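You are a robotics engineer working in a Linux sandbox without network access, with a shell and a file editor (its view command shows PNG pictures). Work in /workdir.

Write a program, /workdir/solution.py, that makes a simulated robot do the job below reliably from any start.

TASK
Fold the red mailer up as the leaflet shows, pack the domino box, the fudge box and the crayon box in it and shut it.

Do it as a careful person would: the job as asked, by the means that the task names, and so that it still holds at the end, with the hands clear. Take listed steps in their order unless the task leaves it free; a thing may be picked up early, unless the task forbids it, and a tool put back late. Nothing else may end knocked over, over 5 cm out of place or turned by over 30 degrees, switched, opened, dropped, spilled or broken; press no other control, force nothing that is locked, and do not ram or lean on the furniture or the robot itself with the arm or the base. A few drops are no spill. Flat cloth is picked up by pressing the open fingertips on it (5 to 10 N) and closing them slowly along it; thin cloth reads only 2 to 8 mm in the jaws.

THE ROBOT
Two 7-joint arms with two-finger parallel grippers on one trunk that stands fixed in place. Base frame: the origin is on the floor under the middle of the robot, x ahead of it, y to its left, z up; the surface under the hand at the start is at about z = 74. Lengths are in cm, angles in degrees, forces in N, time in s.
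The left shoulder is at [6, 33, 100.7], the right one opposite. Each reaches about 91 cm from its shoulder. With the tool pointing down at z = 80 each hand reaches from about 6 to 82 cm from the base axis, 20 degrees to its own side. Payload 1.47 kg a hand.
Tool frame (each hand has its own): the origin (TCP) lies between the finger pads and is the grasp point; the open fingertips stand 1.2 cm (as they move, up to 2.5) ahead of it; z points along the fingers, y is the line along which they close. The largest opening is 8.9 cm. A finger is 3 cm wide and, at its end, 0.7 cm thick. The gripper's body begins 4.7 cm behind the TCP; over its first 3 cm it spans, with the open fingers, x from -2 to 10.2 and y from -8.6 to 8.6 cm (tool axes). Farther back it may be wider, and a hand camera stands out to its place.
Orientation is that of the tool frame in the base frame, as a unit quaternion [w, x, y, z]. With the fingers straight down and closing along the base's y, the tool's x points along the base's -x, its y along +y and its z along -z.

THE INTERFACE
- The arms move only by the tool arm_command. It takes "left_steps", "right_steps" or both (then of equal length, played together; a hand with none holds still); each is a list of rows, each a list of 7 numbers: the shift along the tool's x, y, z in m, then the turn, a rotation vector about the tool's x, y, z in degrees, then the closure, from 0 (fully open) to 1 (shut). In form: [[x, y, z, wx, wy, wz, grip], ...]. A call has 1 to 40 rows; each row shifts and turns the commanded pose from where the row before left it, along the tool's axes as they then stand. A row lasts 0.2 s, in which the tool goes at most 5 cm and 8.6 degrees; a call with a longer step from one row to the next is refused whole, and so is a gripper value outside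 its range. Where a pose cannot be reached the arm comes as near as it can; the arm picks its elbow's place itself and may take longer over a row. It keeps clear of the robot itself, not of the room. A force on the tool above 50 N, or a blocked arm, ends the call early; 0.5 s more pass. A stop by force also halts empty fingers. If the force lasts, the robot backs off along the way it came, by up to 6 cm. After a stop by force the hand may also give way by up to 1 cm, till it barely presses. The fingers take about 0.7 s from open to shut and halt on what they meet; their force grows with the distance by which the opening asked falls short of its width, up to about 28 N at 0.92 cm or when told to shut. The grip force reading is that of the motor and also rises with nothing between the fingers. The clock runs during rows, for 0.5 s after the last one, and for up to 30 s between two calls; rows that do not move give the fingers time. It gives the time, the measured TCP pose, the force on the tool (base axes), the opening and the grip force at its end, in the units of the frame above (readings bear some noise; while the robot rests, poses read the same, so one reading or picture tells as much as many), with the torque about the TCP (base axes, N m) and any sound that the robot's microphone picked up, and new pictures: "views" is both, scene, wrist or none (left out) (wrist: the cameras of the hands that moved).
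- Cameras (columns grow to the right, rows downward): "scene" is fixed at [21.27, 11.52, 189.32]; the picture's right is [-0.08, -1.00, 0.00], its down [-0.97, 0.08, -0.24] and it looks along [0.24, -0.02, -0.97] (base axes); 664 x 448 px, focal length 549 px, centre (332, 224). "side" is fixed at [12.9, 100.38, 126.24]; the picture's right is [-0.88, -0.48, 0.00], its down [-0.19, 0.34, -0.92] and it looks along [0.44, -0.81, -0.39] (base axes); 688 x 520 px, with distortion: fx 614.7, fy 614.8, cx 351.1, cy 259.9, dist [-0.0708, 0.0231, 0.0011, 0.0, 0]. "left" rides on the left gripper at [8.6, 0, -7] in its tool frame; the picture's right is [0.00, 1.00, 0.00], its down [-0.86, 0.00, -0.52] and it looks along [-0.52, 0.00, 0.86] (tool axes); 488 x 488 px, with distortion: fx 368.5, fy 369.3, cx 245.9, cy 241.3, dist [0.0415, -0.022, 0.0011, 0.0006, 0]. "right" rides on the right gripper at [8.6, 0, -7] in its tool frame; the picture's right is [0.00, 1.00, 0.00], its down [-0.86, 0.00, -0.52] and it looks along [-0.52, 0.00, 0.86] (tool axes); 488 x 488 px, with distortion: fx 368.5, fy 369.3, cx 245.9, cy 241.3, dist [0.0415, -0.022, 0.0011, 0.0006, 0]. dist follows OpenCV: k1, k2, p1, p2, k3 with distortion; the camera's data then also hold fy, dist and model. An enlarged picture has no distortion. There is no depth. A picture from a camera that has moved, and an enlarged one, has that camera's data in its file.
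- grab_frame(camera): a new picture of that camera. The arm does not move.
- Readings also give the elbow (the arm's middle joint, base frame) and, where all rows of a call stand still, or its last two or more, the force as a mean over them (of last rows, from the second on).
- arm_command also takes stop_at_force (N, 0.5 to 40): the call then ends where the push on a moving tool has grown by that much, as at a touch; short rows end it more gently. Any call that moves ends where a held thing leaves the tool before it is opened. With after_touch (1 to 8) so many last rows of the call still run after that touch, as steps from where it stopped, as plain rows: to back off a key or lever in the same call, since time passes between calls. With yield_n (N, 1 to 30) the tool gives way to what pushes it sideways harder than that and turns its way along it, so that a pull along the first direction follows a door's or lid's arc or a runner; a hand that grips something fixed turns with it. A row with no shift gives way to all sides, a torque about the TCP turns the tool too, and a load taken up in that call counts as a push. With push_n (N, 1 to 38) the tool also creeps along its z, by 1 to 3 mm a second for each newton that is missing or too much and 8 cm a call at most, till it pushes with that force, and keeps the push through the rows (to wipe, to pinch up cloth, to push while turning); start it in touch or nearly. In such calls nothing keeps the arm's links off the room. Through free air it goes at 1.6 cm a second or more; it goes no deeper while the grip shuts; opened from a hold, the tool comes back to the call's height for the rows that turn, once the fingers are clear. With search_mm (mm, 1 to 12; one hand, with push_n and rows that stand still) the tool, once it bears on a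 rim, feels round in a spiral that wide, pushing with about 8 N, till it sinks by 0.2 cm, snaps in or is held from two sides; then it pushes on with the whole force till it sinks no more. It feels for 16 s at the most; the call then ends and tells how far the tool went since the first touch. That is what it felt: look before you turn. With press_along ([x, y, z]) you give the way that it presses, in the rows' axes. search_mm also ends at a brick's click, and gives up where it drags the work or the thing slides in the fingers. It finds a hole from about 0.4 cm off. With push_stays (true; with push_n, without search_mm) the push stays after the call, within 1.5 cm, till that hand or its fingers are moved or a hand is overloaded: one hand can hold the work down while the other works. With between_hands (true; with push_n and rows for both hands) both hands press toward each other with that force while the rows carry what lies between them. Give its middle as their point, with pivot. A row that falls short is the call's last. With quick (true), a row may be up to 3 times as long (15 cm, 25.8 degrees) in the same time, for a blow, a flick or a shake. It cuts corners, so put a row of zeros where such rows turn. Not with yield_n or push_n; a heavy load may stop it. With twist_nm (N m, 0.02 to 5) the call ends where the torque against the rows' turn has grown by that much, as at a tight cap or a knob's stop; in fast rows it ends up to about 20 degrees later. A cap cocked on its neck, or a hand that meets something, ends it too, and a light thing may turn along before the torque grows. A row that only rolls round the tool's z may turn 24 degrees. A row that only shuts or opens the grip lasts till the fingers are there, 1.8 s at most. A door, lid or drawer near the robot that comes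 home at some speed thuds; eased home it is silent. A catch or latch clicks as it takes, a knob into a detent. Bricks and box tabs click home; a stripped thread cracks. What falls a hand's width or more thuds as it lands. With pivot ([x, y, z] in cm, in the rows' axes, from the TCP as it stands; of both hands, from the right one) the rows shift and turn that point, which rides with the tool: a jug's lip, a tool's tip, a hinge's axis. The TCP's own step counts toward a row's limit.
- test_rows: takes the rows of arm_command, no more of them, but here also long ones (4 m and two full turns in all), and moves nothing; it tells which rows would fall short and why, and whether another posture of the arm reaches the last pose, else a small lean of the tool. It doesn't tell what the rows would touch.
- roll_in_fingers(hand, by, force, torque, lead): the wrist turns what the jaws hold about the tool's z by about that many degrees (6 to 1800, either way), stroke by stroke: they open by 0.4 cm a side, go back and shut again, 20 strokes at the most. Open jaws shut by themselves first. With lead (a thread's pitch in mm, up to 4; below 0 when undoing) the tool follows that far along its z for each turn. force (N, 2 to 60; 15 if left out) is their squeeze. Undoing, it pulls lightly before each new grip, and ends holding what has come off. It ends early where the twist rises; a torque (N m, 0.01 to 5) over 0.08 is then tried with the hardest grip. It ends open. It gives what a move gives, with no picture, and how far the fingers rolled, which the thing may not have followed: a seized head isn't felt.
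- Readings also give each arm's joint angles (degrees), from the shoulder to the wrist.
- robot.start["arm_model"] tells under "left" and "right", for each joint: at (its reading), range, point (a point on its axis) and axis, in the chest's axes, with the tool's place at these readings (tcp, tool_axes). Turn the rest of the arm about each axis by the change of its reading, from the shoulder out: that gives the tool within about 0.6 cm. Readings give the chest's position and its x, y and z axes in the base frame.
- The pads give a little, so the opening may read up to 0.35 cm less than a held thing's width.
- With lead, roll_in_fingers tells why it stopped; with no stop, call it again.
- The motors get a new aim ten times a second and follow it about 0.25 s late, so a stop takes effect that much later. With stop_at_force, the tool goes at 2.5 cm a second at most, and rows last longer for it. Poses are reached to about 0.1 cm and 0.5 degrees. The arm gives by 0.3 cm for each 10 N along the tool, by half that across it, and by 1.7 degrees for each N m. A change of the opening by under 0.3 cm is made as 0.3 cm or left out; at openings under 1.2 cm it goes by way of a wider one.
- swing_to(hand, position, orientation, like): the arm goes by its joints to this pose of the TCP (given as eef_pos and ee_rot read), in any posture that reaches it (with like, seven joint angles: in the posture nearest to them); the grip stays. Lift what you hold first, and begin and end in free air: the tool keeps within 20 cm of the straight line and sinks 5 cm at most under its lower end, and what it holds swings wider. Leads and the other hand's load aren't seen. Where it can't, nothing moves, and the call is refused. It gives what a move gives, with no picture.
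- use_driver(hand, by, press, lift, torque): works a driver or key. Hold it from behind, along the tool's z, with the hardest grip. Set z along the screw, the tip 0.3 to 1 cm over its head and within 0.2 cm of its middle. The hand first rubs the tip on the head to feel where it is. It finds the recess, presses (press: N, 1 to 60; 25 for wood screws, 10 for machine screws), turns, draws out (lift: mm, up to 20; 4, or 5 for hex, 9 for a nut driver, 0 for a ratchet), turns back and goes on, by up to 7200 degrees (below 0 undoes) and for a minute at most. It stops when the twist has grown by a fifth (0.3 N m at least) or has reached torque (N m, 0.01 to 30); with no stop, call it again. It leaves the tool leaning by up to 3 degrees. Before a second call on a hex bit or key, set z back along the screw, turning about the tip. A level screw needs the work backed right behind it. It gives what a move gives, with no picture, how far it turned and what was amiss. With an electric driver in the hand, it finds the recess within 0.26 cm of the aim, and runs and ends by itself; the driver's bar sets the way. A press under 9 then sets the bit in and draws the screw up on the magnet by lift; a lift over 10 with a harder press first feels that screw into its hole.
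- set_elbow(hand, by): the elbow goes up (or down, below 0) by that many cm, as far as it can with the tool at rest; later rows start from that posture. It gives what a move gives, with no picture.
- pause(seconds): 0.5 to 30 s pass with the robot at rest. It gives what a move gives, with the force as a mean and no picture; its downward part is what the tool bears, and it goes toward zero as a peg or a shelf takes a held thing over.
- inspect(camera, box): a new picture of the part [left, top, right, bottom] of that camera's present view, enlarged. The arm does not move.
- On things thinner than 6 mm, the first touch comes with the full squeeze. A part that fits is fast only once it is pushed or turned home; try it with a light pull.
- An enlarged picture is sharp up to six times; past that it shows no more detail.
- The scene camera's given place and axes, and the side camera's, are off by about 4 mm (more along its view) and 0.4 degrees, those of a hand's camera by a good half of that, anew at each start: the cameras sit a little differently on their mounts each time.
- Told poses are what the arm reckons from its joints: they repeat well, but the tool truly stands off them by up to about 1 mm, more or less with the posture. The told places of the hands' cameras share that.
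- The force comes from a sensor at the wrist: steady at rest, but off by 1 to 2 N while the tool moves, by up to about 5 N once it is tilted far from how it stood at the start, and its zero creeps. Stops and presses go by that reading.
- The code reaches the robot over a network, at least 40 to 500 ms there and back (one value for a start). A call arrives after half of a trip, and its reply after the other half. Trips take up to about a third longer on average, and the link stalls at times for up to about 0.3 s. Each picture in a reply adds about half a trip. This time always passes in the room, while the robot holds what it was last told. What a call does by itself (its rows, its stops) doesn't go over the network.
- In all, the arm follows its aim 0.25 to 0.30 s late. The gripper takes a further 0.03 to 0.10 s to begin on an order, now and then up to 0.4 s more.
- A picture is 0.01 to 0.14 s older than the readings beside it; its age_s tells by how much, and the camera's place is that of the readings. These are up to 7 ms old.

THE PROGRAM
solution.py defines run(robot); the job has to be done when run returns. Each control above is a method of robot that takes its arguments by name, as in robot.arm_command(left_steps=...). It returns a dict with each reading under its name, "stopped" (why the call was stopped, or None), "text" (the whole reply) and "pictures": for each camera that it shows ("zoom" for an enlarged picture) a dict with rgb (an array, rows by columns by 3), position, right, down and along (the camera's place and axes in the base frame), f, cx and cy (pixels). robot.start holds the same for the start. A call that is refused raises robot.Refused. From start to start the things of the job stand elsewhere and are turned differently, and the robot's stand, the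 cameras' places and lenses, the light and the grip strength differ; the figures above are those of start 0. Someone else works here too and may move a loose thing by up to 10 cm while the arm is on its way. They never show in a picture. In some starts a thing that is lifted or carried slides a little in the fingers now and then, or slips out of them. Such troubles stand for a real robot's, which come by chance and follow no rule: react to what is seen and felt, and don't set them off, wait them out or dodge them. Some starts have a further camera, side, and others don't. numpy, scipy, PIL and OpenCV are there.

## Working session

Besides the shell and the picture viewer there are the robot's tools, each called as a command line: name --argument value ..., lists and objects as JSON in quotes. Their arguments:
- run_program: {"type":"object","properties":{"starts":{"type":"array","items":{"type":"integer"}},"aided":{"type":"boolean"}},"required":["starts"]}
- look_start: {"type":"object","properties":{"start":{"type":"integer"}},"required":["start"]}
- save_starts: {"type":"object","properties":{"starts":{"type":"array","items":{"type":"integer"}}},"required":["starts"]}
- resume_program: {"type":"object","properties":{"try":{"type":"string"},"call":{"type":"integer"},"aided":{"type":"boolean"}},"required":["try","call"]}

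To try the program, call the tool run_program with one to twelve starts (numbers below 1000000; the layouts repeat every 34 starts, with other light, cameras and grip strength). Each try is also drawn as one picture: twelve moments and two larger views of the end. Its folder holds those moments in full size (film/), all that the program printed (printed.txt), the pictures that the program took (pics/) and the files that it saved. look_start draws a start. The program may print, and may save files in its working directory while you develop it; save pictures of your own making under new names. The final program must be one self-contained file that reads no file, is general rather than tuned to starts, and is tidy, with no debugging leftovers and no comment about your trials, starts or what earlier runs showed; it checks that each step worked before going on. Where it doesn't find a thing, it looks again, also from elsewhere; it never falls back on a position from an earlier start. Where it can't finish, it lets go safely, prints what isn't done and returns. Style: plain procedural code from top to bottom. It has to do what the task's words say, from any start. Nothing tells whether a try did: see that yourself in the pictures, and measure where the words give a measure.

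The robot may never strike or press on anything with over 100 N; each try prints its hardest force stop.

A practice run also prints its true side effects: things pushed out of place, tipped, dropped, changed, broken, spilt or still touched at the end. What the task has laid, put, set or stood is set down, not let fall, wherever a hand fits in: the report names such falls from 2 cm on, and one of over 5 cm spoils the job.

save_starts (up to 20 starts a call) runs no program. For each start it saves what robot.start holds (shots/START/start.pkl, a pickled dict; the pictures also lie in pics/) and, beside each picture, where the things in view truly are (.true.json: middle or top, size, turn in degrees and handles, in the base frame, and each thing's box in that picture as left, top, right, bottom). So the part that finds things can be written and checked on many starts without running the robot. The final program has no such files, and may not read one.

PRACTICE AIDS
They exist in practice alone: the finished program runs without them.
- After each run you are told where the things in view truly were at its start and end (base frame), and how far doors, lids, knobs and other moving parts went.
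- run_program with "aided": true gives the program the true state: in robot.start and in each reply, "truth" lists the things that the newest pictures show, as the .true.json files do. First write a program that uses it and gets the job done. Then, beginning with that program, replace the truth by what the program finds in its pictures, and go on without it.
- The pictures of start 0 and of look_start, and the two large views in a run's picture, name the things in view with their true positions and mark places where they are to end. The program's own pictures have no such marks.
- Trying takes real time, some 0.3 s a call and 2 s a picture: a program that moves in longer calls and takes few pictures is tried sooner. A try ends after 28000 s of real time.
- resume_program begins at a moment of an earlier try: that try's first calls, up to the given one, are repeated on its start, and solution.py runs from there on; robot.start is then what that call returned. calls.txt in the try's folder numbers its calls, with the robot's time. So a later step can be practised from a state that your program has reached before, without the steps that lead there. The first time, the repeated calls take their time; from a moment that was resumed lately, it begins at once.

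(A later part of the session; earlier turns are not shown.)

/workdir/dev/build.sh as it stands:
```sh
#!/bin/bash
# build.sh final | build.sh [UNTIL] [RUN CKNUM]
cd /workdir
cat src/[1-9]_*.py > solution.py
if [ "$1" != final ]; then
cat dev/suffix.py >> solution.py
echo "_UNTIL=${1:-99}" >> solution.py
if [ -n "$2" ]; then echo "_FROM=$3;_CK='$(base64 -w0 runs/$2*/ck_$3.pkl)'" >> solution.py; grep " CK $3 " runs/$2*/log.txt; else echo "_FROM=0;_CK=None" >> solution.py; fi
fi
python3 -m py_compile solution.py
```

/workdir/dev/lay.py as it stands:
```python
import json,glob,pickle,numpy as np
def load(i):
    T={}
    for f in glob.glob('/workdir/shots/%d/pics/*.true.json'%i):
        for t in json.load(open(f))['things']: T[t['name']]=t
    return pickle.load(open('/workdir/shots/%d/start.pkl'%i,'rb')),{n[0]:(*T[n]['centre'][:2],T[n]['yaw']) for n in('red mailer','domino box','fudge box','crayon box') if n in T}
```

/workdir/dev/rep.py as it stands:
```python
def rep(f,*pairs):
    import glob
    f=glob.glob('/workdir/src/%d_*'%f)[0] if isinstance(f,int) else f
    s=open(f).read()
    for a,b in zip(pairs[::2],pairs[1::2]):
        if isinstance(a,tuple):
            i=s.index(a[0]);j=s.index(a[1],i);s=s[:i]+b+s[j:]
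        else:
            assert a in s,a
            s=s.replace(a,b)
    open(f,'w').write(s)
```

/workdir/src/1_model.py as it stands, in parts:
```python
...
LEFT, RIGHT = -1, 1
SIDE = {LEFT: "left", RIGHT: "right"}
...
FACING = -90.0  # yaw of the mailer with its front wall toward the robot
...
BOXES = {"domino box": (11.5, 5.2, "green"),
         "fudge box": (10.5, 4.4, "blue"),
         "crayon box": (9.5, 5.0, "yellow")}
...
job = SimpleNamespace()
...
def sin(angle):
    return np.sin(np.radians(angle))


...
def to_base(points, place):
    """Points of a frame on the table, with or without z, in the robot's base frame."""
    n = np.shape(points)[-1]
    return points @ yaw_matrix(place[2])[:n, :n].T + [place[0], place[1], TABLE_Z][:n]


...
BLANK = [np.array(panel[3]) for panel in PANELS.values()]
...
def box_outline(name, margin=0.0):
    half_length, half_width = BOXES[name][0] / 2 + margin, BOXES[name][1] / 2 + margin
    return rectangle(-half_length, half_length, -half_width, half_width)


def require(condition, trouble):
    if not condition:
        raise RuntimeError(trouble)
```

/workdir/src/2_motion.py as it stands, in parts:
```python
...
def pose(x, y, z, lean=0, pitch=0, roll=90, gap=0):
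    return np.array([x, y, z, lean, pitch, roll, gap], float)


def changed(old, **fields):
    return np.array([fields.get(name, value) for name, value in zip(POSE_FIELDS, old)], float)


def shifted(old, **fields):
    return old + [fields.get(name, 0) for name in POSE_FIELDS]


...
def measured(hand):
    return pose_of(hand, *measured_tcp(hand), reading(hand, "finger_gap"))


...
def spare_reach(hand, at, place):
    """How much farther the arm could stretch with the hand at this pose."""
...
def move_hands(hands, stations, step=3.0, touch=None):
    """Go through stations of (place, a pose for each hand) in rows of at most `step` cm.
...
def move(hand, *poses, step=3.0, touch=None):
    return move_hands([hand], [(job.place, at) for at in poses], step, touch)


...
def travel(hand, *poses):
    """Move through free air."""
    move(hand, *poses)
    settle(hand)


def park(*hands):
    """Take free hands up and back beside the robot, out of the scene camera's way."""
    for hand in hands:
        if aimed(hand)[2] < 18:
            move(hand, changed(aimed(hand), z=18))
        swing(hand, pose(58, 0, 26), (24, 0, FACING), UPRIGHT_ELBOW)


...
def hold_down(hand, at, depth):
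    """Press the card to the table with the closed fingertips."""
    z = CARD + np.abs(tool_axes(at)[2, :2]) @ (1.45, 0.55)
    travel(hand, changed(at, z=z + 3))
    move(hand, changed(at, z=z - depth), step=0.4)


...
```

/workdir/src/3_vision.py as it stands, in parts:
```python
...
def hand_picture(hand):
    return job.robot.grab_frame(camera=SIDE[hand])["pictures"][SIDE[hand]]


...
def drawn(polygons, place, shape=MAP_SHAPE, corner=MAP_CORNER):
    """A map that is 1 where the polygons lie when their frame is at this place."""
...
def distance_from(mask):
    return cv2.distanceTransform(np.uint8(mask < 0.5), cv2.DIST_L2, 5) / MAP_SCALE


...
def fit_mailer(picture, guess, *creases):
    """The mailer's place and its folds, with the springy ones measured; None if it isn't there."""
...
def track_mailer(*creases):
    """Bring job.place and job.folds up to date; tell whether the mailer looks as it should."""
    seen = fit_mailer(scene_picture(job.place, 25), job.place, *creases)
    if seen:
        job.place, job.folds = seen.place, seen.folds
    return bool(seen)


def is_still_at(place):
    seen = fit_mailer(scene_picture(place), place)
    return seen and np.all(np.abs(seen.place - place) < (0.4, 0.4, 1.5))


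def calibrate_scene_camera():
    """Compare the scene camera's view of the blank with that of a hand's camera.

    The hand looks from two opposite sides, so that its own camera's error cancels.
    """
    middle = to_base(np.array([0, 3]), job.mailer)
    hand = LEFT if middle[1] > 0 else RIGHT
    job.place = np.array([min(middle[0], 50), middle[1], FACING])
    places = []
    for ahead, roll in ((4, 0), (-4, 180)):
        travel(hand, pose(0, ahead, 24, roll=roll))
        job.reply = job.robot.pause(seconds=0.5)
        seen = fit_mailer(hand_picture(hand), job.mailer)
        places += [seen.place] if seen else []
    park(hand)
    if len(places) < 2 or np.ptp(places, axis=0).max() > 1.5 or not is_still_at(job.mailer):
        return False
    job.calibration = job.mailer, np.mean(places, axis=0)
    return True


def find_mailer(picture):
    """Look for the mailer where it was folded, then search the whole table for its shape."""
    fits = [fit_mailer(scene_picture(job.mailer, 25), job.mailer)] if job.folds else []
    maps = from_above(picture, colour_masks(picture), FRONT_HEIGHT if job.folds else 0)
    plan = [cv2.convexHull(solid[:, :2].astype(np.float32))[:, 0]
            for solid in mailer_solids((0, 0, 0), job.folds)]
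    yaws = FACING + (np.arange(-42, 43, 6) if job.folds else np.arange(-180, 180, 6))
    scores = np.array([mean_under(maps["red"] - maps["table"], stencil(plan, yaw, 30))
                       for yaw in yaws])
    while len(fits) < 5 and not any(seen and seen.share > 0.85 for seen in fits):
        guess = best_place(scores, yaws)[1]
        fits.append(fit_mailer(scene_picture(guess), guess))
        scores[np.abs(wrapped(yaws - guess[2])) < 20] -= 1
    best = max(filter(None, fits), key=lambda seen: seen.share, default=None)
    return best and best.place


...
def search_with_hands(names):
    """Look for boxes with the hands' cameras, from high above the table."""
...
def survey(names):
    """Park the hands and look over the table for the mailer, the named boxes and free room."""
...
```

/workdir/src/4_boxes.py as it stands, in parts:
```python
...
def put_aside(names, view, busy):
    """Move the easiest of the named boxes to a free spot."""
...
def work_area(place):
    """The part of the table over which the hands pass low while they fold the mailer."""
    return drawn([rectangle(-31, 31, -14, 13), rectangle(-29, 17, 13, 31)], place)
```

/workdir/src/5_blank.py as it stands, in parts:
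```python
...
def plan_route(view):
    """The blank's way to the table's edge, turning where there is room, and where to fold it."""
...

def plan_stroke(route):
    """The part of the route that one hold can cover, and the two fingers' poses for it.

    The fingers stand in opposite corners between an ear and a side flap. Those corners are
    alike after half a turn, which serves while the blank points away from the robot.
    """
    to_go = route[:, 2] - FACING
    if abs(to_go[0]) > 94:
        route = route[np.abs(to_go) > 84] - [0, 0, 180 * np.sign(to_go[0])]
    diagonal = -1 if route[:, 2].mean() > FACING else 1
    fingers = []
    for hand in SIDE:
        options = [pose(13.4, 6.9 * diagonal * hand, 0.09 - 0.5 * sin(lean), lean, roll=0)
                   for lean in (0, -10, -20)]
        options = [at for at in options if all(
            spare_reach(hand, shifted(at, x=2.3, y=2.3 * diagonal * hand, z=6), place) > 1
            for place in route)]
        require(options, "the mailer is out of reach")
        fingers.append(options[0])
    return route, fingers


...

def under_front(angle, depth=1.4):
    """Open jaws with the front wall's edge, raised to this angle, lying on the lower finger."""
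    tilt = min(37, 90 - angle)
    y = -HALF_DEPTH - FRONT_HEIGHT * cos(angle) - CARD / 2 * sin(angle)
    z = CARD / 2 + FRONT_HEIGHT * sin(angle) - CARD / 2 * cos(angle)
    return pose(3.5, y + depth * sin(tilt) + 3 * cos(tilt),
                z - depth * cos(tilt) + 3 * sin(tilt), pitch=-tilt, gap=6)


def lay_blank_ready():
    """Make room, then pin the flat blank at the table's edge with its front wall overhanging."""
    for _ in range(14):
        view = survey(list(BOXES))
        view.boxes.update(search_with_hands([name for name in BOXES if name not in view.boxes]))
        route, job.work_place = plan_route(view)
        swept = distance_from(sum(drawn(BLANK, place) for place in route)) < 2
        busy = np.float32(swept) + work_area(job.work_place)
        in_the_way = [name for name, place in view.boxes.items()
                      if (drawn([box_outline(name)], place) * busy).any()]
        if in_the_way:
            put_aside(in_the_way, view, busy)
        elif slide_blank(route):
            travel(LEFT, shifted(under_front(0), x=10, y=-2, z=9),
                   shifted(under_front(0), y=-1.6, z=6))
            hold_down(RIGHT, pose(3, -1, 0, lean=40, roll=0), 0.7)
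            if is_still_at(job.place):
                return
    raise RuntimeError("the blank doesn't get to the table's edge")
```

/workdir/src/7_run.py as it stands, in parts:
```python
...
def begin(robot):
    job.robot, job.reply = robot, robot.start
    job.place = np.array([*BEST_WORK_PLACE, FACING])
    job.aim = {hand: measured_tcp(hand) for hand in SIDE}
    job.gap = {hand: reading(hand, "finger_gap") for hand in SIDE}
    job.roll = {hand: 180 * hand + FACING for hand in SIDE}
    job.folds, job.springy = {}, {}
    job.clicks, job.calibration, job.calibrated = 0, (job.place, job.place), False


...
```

run_program --starts '[1,27,26,5]' --aided true

```text
start 1: the program ran to its end; ended at 199 s after 162 calls; force stops 0; side effects: none; picture: runs/054_start1/film.png
truly, at the start (base frame, cm): red mailer middle [38.3, 5.7, 74.1], turned -86.0 degrees; domino box middle [58.8, -34.5, 74.8], turned 57.0 degrees; red mailer inside top [38.7, 5.7, 74.3], turned -86.0 degrees; fudge box middle [52.0, 35.5, 74.8], turned -50.0 degrees; crayon box middle [57.6, -18.3, 74.8], turned 158.0 degrees; red mailer left back ear middle [46.2, 16.5, 74.1], turned to 0.0 degrees (shut 90.0, open 0.0); red mailer left outer wall middle [37.5, 17.6, 74.1], turned to -0.0 degrees (shut 90.0, open 0.0); red mailer left wall top middle [37.2, 21.6, 74.1], turned to 0.0 degrees (shut 90.0, open 0.0); red mailer left inner wall middle [36.9, 25.5, 74.1], turned to 0.0 degrees (shut 90.0, open 0.0); red mailer back wall middle [47.1, 6.3, 74.1], turned to -0.0 degrees (shut 90.0, open 0.0); red mailer right inner wall middle [39.7, -14.2, 74.1], turned to 0.0 degrees (shut 90.0, open 0.0); red mailer left lid wing middle [54.9, 16.7, 74.1],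 turned to 0.0 degrees (shut 90.0, open 0.0); red mailer right wall top middle [39.5, -10.3, 74.1], turned to 0.0 degrees (shut 90.0, open 0.0); red mailer left front ear middle [29.0, 15.3, 74.1], turned to -0.0 degrees (shut 90.0, open 0.0); red mailer right outer wall middle [39.2, -6.3, 74.1], turned to -0.0 degrees (shut 90.0, open 0.0); red mailer lid middle [55.7, 6.9, 74.1], turned to -0.0 degrees (shut 90.0, open 0.0)
truly, at the end (base frame, cm): red mailer middle [38.2, 6.2, 74.2], turned -88.0 degrees; domino box middle [58.8, -34.5, 74.8], turned 57.0 degrees; red mailer inside top [38.6, 6.2, 74.3], turned -88.0 degrees; fudge box middle [52.0, 35.5, 74.8], turned -50.0 degrees; crayon box middle [57.6, -18.3, 74.8], turned 158.0 degrees; red mailer left inner wall middle [37.6, 26.0, 74.2], turned to -0.0 degrees (shut 90.0, open 0.0)
truly, parts that move: red mailer left back ear turns from 90 (shut) to 0 (open) degrees: 0 at the start, 0 to 0.1 on the way, 0.1 at the end; red mailer left outer wall turns from 90 (shut) to 0 (open) degrees: -0 at the start, -0 to 0.1 on the way, 0 at the end; red mailer left wall top turns from 90 (shut) to 0 (open) degrees: 0 at the start, 0 to 0 on the way, -0 at the end; red mailer left inner wall turns from 90 (shut) to 0 (open) degrees: 0 at the start, 0 to 0 on the way, -0 at the end; red mailer back wall turns from 90 (shut) to 0 (open) degrees: -0 at the start, -0 to -0 on the way, -0 at the end; red mailer right inner wall turns from 90 (shut) to 0 (open) degrees: 0 at the start, 0 to 0 on the way, 0 at the end; red mailer left lid wing turns from 90 (shut) to 0 (open) degrees: 0 at the start, 0 to 0 on the way, 0 at the end; red mailer right wall top turns from 90 (shut) to 0 (open) degrees: 0 at the start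, 0 to 0 on the way, -0 at the end

start 27: the program ran to its end; ended at 29 s after 16 calls; force stops 0; side effects: none; picture: runs/054_start27/film.png
truly, at the start (base frame, cm): red mailer middle [55.9, 8.4, 74.1], turned -88.0 degrees; domino box middle [54.0, -32.3, 74.8], turned -5.0 degrees; red mailer inside top [56.3, 8.4, 74.3], turned -88.0 degrees; fudge box middle [66.6, 36.1, 74.8], turned -144.0 degrees; crayon box middle [71.4, -13.2, 74.8], turned -159.0 degrees; red mailer left front ear middle [46.9, 18.4, 74.1], turned to -0.0 degrees (shut 90.0, open 0.0); red mailer left wall top middle [55.4, 24.4, 74.1], turned to 0.0 degrees (shut 90.0, open 0.0); red mailer left outer wall middle [55.5, 20.4, 74.1], turned to -0.0 degrees (shut 90.0, open 0.0); red mailer front wall middle [47.1, 8.1, 74.1], turned to 0.0 degrees (shut 90.0, open 0.0); red mailer left inner wall middle [55.3, 28.3, 74.1], turned to 0.0 degrees (shut 90.0, open 0.0); red mailer right inner wall middle [56.4, -11.5, 74.1], turned to 0.0 degrees (shut 90.0, open 0.0); red mailer right front ear middle [47.5, -2.1, 74.1], turned to -0.0 degrees (shut 90.0, open 0.0); red mailer right wall top middle [56.3, -7.6, 74.1], turned to 0.0 degrees (shut 90.0, open 0.0); red mailer right outer wall middle [56.2, -3.6, 74.1], turned to -0.0 degrees (shut 90.0, open 0.0); red mailer left back ear middle [64.2, 18.9, 74.1], turned to 0.0 degrees (shut 90.0, open 0.0); red mailer back wall middle [64.7, 8.6, 74.1], turned to -0.0 degrees (shut 90.0, open 0.0)
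truly, at the end (base frame, cm): red mailer middle [55.9, 8.4, 74.1], turned -88.0 degrees; domino box middle [54.0, -32.3, 74.8], turned -5.0 degrees; red mailer inside top [56.3, 8.4, 74.3], turned -88.0 degrees; fudge box middle [66.6, 36.1, 74.8], turned -144.0 degrees; crayon box middle [71.4, -13.2, 74.8], turned -159.0 degrees
truly, parts that move: red mailer left front ear turns from 90 (shut) to 0 (open) degrees: -0 at the start, -0 to -0 on the way, -0 at the end; red mailer left wall top turns from 90 (shut) to 0 (open) degrees: 0 at the start, 0 to 0 on the way, 0 at the end; red mailer left outer wall turns from 90 (shut) to 0 (open) degrees: -0 at the start, -0 to -0 on the way, -0 at the end; red mailer front wall turns from 90 (shut) to 0 (open) degrees: 0 at the start, 0 to 0 on the way, 0 at the end; red mailer left inner wall turns from 90 (shut) to 0 (open) degrees: 0 at the start, 0 to 0 on the way, 0 at the end; red mailer right inner wall turns from 90 (shut) to 0 (open) degrees: 0 at the start, 0 to 0 on the way, 0 at the end; red mailer right front ear turns from 90 (shut) to 0 (open) degrees: -0 at the start, -0 to -0 on the way, -0 at the end; red mailer right wall top turns from 90 (shut) to 0 (open) degrees: 0 at the start, 0 to 0 on the way, 0 at the end

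start 26: the program ran to its end; ended at 23 s after 16 calls; force stops 0; side effects: none; picture: runs/054_start26/film.png
truly, at the start (base frame, cm): red mailer middle [54.4, -9.6, 74.1], turned 23.0 degrees; domino box middle [54.4, -29.4, 74.8], turned -156.0 degrees; red mailer inside top [54.3, -9.3, 74.3], turned 23.0 degrees; fudge box middle [66.8, 45.6, 74.8], turned -49.0 degrees; crayon box middle [82.5, -10.1, 74.8], turned 14.0 degrees; red mailer left front ear middle [48.4, -21.6, 74.1], turned to -0.0 degrees (shut 90.0, open 0.0); red mailer front wall middle [57.9, -17.7, 74.1], turned to -0.0 degrees (shut 90.0, open 0.0); red mailer left outer wall middle [43.4, -14.3, 74.1], turned to -0.0 degrees (shut 90.0, open 0.0); red mailer left wall top middle [39.7, -15.9, 74.1], turned to -0.0 degrees (shut 90.0, open 0.0); red mailer tuck flap middle [44.4, 14.0, 74.1], turned to -0.0 degrees (shut 90.0, open 0.0); red mailer left inner wall middle [36.1, -17.4, 74.1], turned to -0.0 degrees (shut 90.0, open 0.0); red mailer right front ear middle [67.3, -13.6, 74.1], turned to -0.0 degrees (shut 90.0, open 0.0); red mailer lid middle [47.6, 6.4, 74.1], turned to -0.0 degrees (shut 90.0, open 0.0); red mailer left back ear middle [41.6, -5.7, 74.1], turned to 0.0 degrees (shut 90.0, open 0.0); red mailer back wall middle [51.0, -1.5, 74.1], turned to -0.0 degrees (shut 90.0, open 0.0); red mailer left lid wing middle [38.6, 2.5, 74.1], turned to 0.0 degrees (shut 90.0, open 0.0)
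truly, at the end (base frame, cm): red mailer middle [54.4, -9.6, 74.1], turned 23.0 degrees; domino box middle [54.4, -29.4, 74.8], turned -156.0 degrees; red mailer inside top [54.3, -9.3, 74.3], turned 23.0 degrees; fudge box middle [66.8, 45.6, 74.8], turned -49.0 degrees; crayon box middle [82.5, -10.1, 74.8], turned 14.0 degrees
truly, parts that move: red mailer left front ear turns from 90 (shut) to 0 (open) degrees: -0 at the start, -0 to -0 on the way, -0 at the end; red mailer front wall turns from 90 (shut) to 0 (open) degrees: -0 at the start, -0 to -0 on the way, -0 at the end; red mailer left outer wall turns from 90 (shut) to 0 (open) degrees: -0 at the start, -0 to -0 on the way, -0 at the end; red mailer left wall top turns from 90 (shut) to 0 (open) degrees: -0 at the start, -0 to -0 on the way, -0 at the end; red mailer tuck flap turns from 90 (shut) to 0 (open) degrees: -0 at the start, -0 to -0 on the way, -0 at the end; red mailer left inner wall turns from 90 (shut) to 0 (open) degrees: -0 at the start, -0 to -0 on the way, -0 at the end; red mailer right front ear turns from 90 (shut) to 0 (open) degrees: -0 at the start, -0 to -0 on the way, -0 at the end; red mailer lid turns from 90 (shut) to 0 (open) degrees: -0 at the start, -0 to -0 on the way, -0 at the end

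start 5: the program ran to its end; ended at 27 s after 16 calls; force stops 0; side effects: none; picture: runs/054_start5/film.png
truly, at the start (base frame, cm): red mailer middle [56.4, 5.5, 74.1], turned 51.0 degrees; domino box middle [48.5, -27.9, 74.8], turned 165.0 degrees; red mailer inside top [56.1, 5.8, 74.3], turned 51.0 degrees; fudge box middle [49.1, 39.0, 74.8], turned 65.0 degrees; crayon box middle [78.4, -15.6, 74.8], turned -7.0 degrees; red mailer left inner wall middle [44.0, -10.0, 74.1], turned to 0.0 degrees (shut 90.0, open 0.0); red mailer left wall top middle [46.5, -7.0, 74.1], turned to 0.0 degrees (shut 90.0, open 0.0); red mailer left outer wall middle [49.0, -3.9, 74.1], turned to -0.0 degrees (shut 90.0, open 0.0); red mailer lid middle [42.8, 16.4, 74.1], turned to -0.0 degrees (shut 90.0, open 0.0); red mailer left front ear middle [56.8, -7.9, 74.1], turned to -0.0 degrees (shut 90.0, open 0.0); red mailer tuck flap middle [36.3, 21.5, 74.1], turned to -0.0 degrees (shut 90.0, open 0.0); red mailer right lid wing middle [49.0, 24.1, 74.1], turned to 0.0 degrees (shut 90.0, open 0.0); red mailer back wall middle [49.5, 11.0, 74.1], turned to -0.0 degrees (shut 90.0, open 0.0); red mailer left back ear middle [43.3, 2.9, 74.1], turned to 0.0 degrees (shut 90.0, open 0.0); red mailer left lid wing middle [36.7, 8.6, 74.1], turned to 0.0 degrees (shut 90.0, open 0.0); red mailer right back ear middle [56.1, 18.9, 74.1], turned to 0.0 degrees (shut 90.0, open 0.0)
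truly, at the end (base frame, cm): red mailer middle [56.4, 5.5, 74.1], turned 51.0 degrees; domino box middle [48.5, -27.9, 74.8], turned 165.0 degrees; red mailer inside top [56.1, 5.8, 74.3], turned 51.0 degrees; fudge box middle [49.1, 39.0, 74.8], turned 65.0 degrees; crayon box middle [78.4, -15.6, 74.8], turned -7.0 degrees
truly, parts that move: red mailer left inner wall turns from 90 (shut) to 0 (open) degrees: 0 at the start, 0 to 0 on the way, 0 at the end; red mailer left wall top turns from 90 (shut) to 0 (open) degrees: 0 at the start, 0 to 0 on the way, 0 at the end; red mailer left outer wall turns from 90 (shut) to 0 (open) degrees: -0 at the start, -0 to -0 on the way, -0 at the end; red mailer lid turns from 90 (shut) to 0 (open) degrees: -0 at the start, -0 to -0 on the way, -0 at the end; red mailer left front ear turns from 90 (shut) to 0 (open) degrees: -0 at the start, -0 to -0 on the way, -0 at the end; red mailer tuck flap turns from 90 (shut) to 0 (open) degrees: -0 at the start, -0 to -0 on the way, -0 at the end; red mailer right lid wing turns from 90 (shut) to 0 (open) degrees: 0 at the start, 0 to 0 on the way, 0 at the end; red mailer back wall turns from 90 (shut) to 0 (open) degrees: -0 at the start, -0 to -0 on the way, -0 at the end
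```

```bash
cd /workdir && cat runs/054_start*/log.txt | sed -E 's/ +/ /g; s/\[ /[/g'
```

```text
[-0.71 -0.47 0.03] 0.98 [0.05 -0.21 0.02] 1.00 [0.26 0.06 0.05] 1.00 [-0.71 -0.47 0.08] 0.98 True [0.15 -0.08 0.07] 0.98 [38.3 5.7 -85.96]
0 0 0 0 3:0/-0 1:0/0 4:1/0 13:1/3 17:2/5 20:3/5 19:4/6 22:4/8 23:4/7 26:4/7 26:4/7
0 0 90 0 8:-0/0 8:-0/0 1:-0/0 0:0/0 0:2/0 0:5/2 0:7/3 0:10/5 0:9/4 1:11/5 1:13/7
12 0 0 0 12:-0/0 15:0/0 16:0/0 4:-0/0 9:0/1 13:0/1 12:-0/0 17:1/1 18:0/0 17:2/5 20:1/3
-10 0 0 0 12:-0/0 16:-0/0 15:0/0 23:1/2 22:2/4 23:2/4 23:2/4 24:1/3 25:2/3 26:2/3 27:1/3
-8 0 90 0 12:-0/0 11:-0/0 12:-0/0 13:2/1 13:5/3 13:6/4 13:6/3 13:8/4 14:10/6 14:12/7 13:12/7
5 0 0 5 19:-0/0 24:-0/0 12:-0/0 14:1/0 14:2/0 11:4/1 16:5/0 11:6/1 13:7/0 11:8/1 11:9/2
3.5 3.5 45 5 19:-1/0 19:-0/0 19:-0/0 27:2/5 30:1/4 29:3/6 31:2/4 33:3/7 30:4/7 30:4/7 29:4/8
0 0 45 0 11:-1/0 6:-0/0 7:-0/0 8:-0/0 11:2/4 10:3/7 16:4/9 22:4/10 24:4/9 24:4/10 26:4/8
[-1.02 -0.54 -0.3 ] 0.98 [-0.05 0.21 -0.03] 0.94 [0.07 -0.13 -0.02] 0.98 [-1.01 -0.54 -0.29] 0.98 True [0.02 0.04 -0.02] 0.98 [54.4 -9.6 23.09]
[-0.35 1. -0.52] 0.98 [0.14 0.08 -0.01] 0.94 [-0.05 -0.35 -0.03] 0.97 [-0.37 1.01 -0.53] 0.98 True [0.03 -0.14 -0.03] 0.98 [55.9 8.4 -88.27]
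[-0.3 0.42 0.33] 0.98 [0.06 0. 0.02] 0.99 [-0.07 -0.03 0. ] 0.98 [-0.29 0.43 0.36] 0.98 True [-0.01 -0. 0.04] 0.98 [56.4 5.5 51.34]
```

```bash
cd /workdir
cat dev/ptest.py; python3 - <<'EOF'
import sys; sys.path.insert(0,'dev')
from rep import rep
rep(5, ('def plan_stroke','def under_front'), '''def in_corner(end, gap, lean):
    """A finger that skims the table in the corner between a side flap and the ear at this end.

    Open jaws push best, with the outer finger's pad, while the inner one stays above the card.
    """
    x, z = (12.85 - gap / 2, (gap / 2 + 0.3) * sin(lean)) if gap else (13.4, -0.4 * sin(lean))
    return pose(x, 6.95 * end, 0.11 + z, lean, roll=0, gap=gap)


def plan_stroke(route):
    """The part of the route that one hold can cover, and the two fingers' poses for it.

    The fingers stand in opposite corners. Those corners are alike after half a turn, which
    serves while the blank points away from the robot.
    """
    to_go = route[:, 2] - FACING
    if abs(to_go[0]) > 94:
        route = route[np.abs(to_go) > 84] - [0, 0, 180 * np.sign(to_go[0])]
    diagonal = -1 if route[:, 2].mean() > FACING else 1
    fingers = []
    for hand in SIDE:
        options = [in_corner(diagonal * hand, *jaws) for jaws in ((5, 5), (8.5, 3), (0, -20))]
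        options = [at for at in options if all(
            spare_reach(hand, shifted(at, x=1.2, y=1.2 * diagonal * hand, z=6), place) > 1
            for place in route)]
        require(options, "the mailer is out of reach")
        fingers.append(options[0])
    return route, fingers


def slide_blank(route):
    """Push the blank along the route with two fingers. Tells whether they got to its end."""
    stroke, fingers = plan_stroke(route)
    trim = np.zeros(2)

    def cage(place, out=0.0, up=0.0):
        return (place, *(shifted(at, x=out, y=out * np.sign(at[1]), z=up + extra)
                         for at, extra in zip(fingers, trim.clip(-0.18, 0.18))))

    def too_high_by():
        return np.array([measured(hand)[2] - at[2] for hand, at in zip(SIDE, fingers)])

    job.place = stroke[0]
    for hand, at in zip(SIDE, cage(job.place, 1.2, 6)[1:]):
        travel(hand, at)
    if not is_still_at(route[0]):
        return False
    move_hands(SIDE, [cage(job.place, 1.2, 0.7)], step=1.5)
    trim -= too_high_by() - 0.7
    move_hands(SIDE, [cage(job.place, 1.2)], step=0.1)
    if not is_still_at(route[0]):
        return False
    move_hands(SIDE, [cage(job.place)], step=0.4)
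    for stretch in np.array_split(stroke, 5):
        trim -= 0.5 * too_high_by()
        move_hands(SIDE, [cage(place) for place in stretch], step=0.9)
    move_hands(SIDE, [cage(job.place, 0.6, 0.1), cage(job.place, 1.2, 6)], step=1.5)
    return len(stroke) == len(route)


''', ('def lay_blank_ready','    raise RuntimeError("the blank'), '''def lay_blank_ready():
    """Make room, then pin the flat blank at the table's edge with its front wall overhanging."""
    require(any(calibrate_scene_camera() for _ in range(3)), "the cameras disagree on the mailer")
    for _ in range(14):
        view = survey(list(BOXES))
        view.boxes.update(search_with_hands([name for name in BOXES if name not in view.boxes]))
        route, job.work_place = plan_route(view)
        swept = distance_from(sum(drawn(BLANK, place) for place in route)) < 2
        busy = np.float32(swept) + work_area(job.work_place)
        in_the_way = [name for name, place in view.boxes.items()
                      if (drawn([box_outline(name)], place) * busy).any()]
        if in_the_way:
            put_aside(in_the_way, view, busy)
        elif slide_blank(route):
            travel(LEFT, shifted(under_front(0), x=10, y=-2, z=9),
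                   shifted(under_front(0), y=-1.6, z=6))
            hold_down(RIGHT, pose(3, -1, 0, lean=40, roll=0), 0.7)
            if track_mailer() and np.all(np.abs(job.place - route[-1]) < (0.5, 2, 3)):
                return
''')
rep(3, ('def calibrate_scene_camera','def find_mailer'), '')
s=open('src/3_vision.py').read().rstrip('\n')+'''


def calibrate_scene_camera():
    """Compare the scene camera's view of the flat blank with that of a hand's camera.

    The hand looks from two opposite sides, so that its own camera's error cancels.
    """
    job.calibration = job.place, job.place
    survey([])
    middle = to_base(np.array([0, 3]), job.mailer)
    hand = LEFT if middle[1] > 0 else RIGHT
    job.place = np.array([min(middle[0], 50), middle[1], FACING])
    places = []
    for ahead, roll in ((4, 0), (-4, 180)):
        travel(hand, pose(0, ahead, 24, roll=roll))
        seen = fit_mailer(hand_picture(hand), job.mailer)
        places += [seen.place] if seen else []
    park(hand)
    if len(places) < 2 or np.ptp(places, axis=0).max() > 1.5 or not is_still_at(job.mailer):
        return False
    job.calibration = job.mailer, np.mean(places, axis=0)
    return True


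'''
open('src/3_vision.py','w').write(s)
rep(7,'job.clicks, job.calibration, job.calibrated = 0, (job.place, job.place), False','job.clicks = 0')
EOF
```

```text
import sys,time,pickle;sys.path.insert(0,'dev')
from lay import load
for f in('1_model','2_motion','3_vision','4_boxes','5_blank'): exec(open('src/%s.py'%f).read())
np.set_printoptions(precision=0,suppress=True,linewidth=200)
ims=[]
EDGE={13:39.5,17:25}
for i in range(34):
    d,T=load(i);p=d['pictures']['scene'];job.folds={}
    t=from_above(p,colour_masks(p))['table']
    edge=EDGE.get(i) or find_table_edge(t)
    P=map_points();solid=cv2.morphologyEx(t,cv2.MORPH_OPEN,np.ones((8,8),np.uint8))>.5
    solid&=(P[...,0]>edge)&(P[...,0]<edge+66)
    y0=P[...,1][solid].min()
    unknown=np.uint8((t<.5)&(P[...,0]>edge+43)&(P[...,1]>-5)&(distance_from(drawn(BLANK,T['r'])+sum(drawn([box_outline(n)],T[n[0]]) for n in BOXES))>2))
    unknown=cv2.morphologyEx(unknown,cv2.MORPH_OPEN,np.ones((7,7),np.uint8))|(P[...,0]<edge)|(P[...,0]>edge+70)|(P[...,1]<y0)|(P[...,1]>y0+120)
    view=SimpleNamespace(mailer=np.array(T['r']),boxes={n:np.array(T[n[0]]) for n in BOXES},edge=edge,room=distance_from(unknown),clearance=distance_from(unknown*(P[...,0]>edge+30)))
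    route,work=plan_route(view)
    swept = distance_from(sum(drawn(BLANK, place) for place in route)) < 2
    busy = np.float32(swept) + work_area(work)
    out=['%d e%.0f r%.0f'%(i,edge,y0),work[:2]]
    im=np.dstack([(1-unknown)*.5+.15*(busy>0)]*3);im[drawn(BLANK,route[0])>0]=(0,0,.8);im[drawn(BLANK,work)>0]*=(1,.7,1.3)
    try:
        s,f=plan_stroke(route);out.append('L%d,%d'%(f[0][3],f[1][3]))
        if len(s)<len(route): s,f=plan_stroke(route[len(s)-1:]);out.append('L%d,%d'%(f[0][3],f[1][3]))
    except RuntimeError as e: out.append(e)
    for n,c in zip(BOXES,((0,1,0),(1,0,0),(0,1,1))):
        g=plan_grasp(n,view.boxes);im[drawn([box_outline(n)],view.boxes[n])>0]=np.array(c)*.5
        if g is None: out.append(n+' UNREACHABLE');continue
        way=(drawn([box_outline(n)],view.boxes[n])*busy).any()
        if way or not g.upright:
            try: s=free_spot(g,view,busy);view.boxes[n]=s
            except RuntimeError as e: s=e
            out.append('%s%s h%d l%d p%d c%.1f %s'%(n[0],'W'*int(way),g.hand,g.grip[3],g.grip[4],g.cost,s))
        im[drawn([box_outline(n)],view.boxes[n])>0]=c
    print(*out)
    ims.append(cv2.resize(np.uint8(im[::-1,::-1].clip(0,1)*255),None,fx=.65,fy=.65,interpolation=cv2.INTER_AREA))
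ims+=[ims[0]*0]*9
cv2.imwrite('tmp/m.png',np.vstack([np.hstack(ims[i*7:i*7+7]) for i in range(5)]))
```

```bash
cd /workdir && sed -i "s/route,work=plan_route(view)/job.mailer=view.mailer;route,work=plan_route(view)/" dev/ptest.py && python3 dev/ptest.py | grep -o "^[0-9]* \|L-\?[0-9]*,-\?[0-9]*\|out of reach\|UNREACH" | tr '\n' ' '
```

```text
0  L5,5 L5,5 1  L5,5 2  L5,5 3  L5,5 4  L5,5 L5,5 5  L5,5 L5,5 6  L5,5 7  L5,5 8  L5,5 9  L5,5 10  L5,5 11  L5,5 12  L5,5 13  L5,5 14  L5,5 15  L5,5 16  L5,5 17  L5,5 L5,5 18  L5,5 L5,5 19  L5,5 20  L5,5 21  L3,5 22  L5,5 L5,5 23  L5,5 24  L5,5 25  L5,5 26  L5,5 L5,5 27  L5,5 28  L5,5 29  L5,5 30  L5,5 31  L5,5 32  L5,5 33  L5,5 
```

```bash
cd /workdir && python3 - <<'EOF'
import sys; sys.path.insert(0,'dev')
from rep import rep
rep(7, 'def shut_lid():', '''def brace_mailer():
    """Push the left wall a little, to be sure where it is, then bear down on its narrow top."""
    beside = pose(8.66, 0.3, 5.5, lean=70, roll=0)
    above = changed(beside, x=7.9, y=-1, z=10)
    job.place = np.append(to_base(np.array([0.6, 0]), job.place), job.place[2])
    travel(LEFT, changed(above, x=20, y=-3, z=14), shifted(beside, x=2.5))
    move(LEFT, beside, step=0.3)
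    move(LEFT, shifted(beside, x=0.6), changed(above, x=9.3), above, step=1.5)
    move(LEFT, changed(above, z=7.4), step=0.2)
    require(measured(LEFT)[2] > 7.65, "the finger missed the left wall's top")


def shut_lid():''', ('    brace = pose(7.9','    lid = min('), '    brace_mailer()\n', 'lid=35, tuck=55','lid=45, tuck=52')
EOF
dev/build.sh
```

```text
(no output)
```

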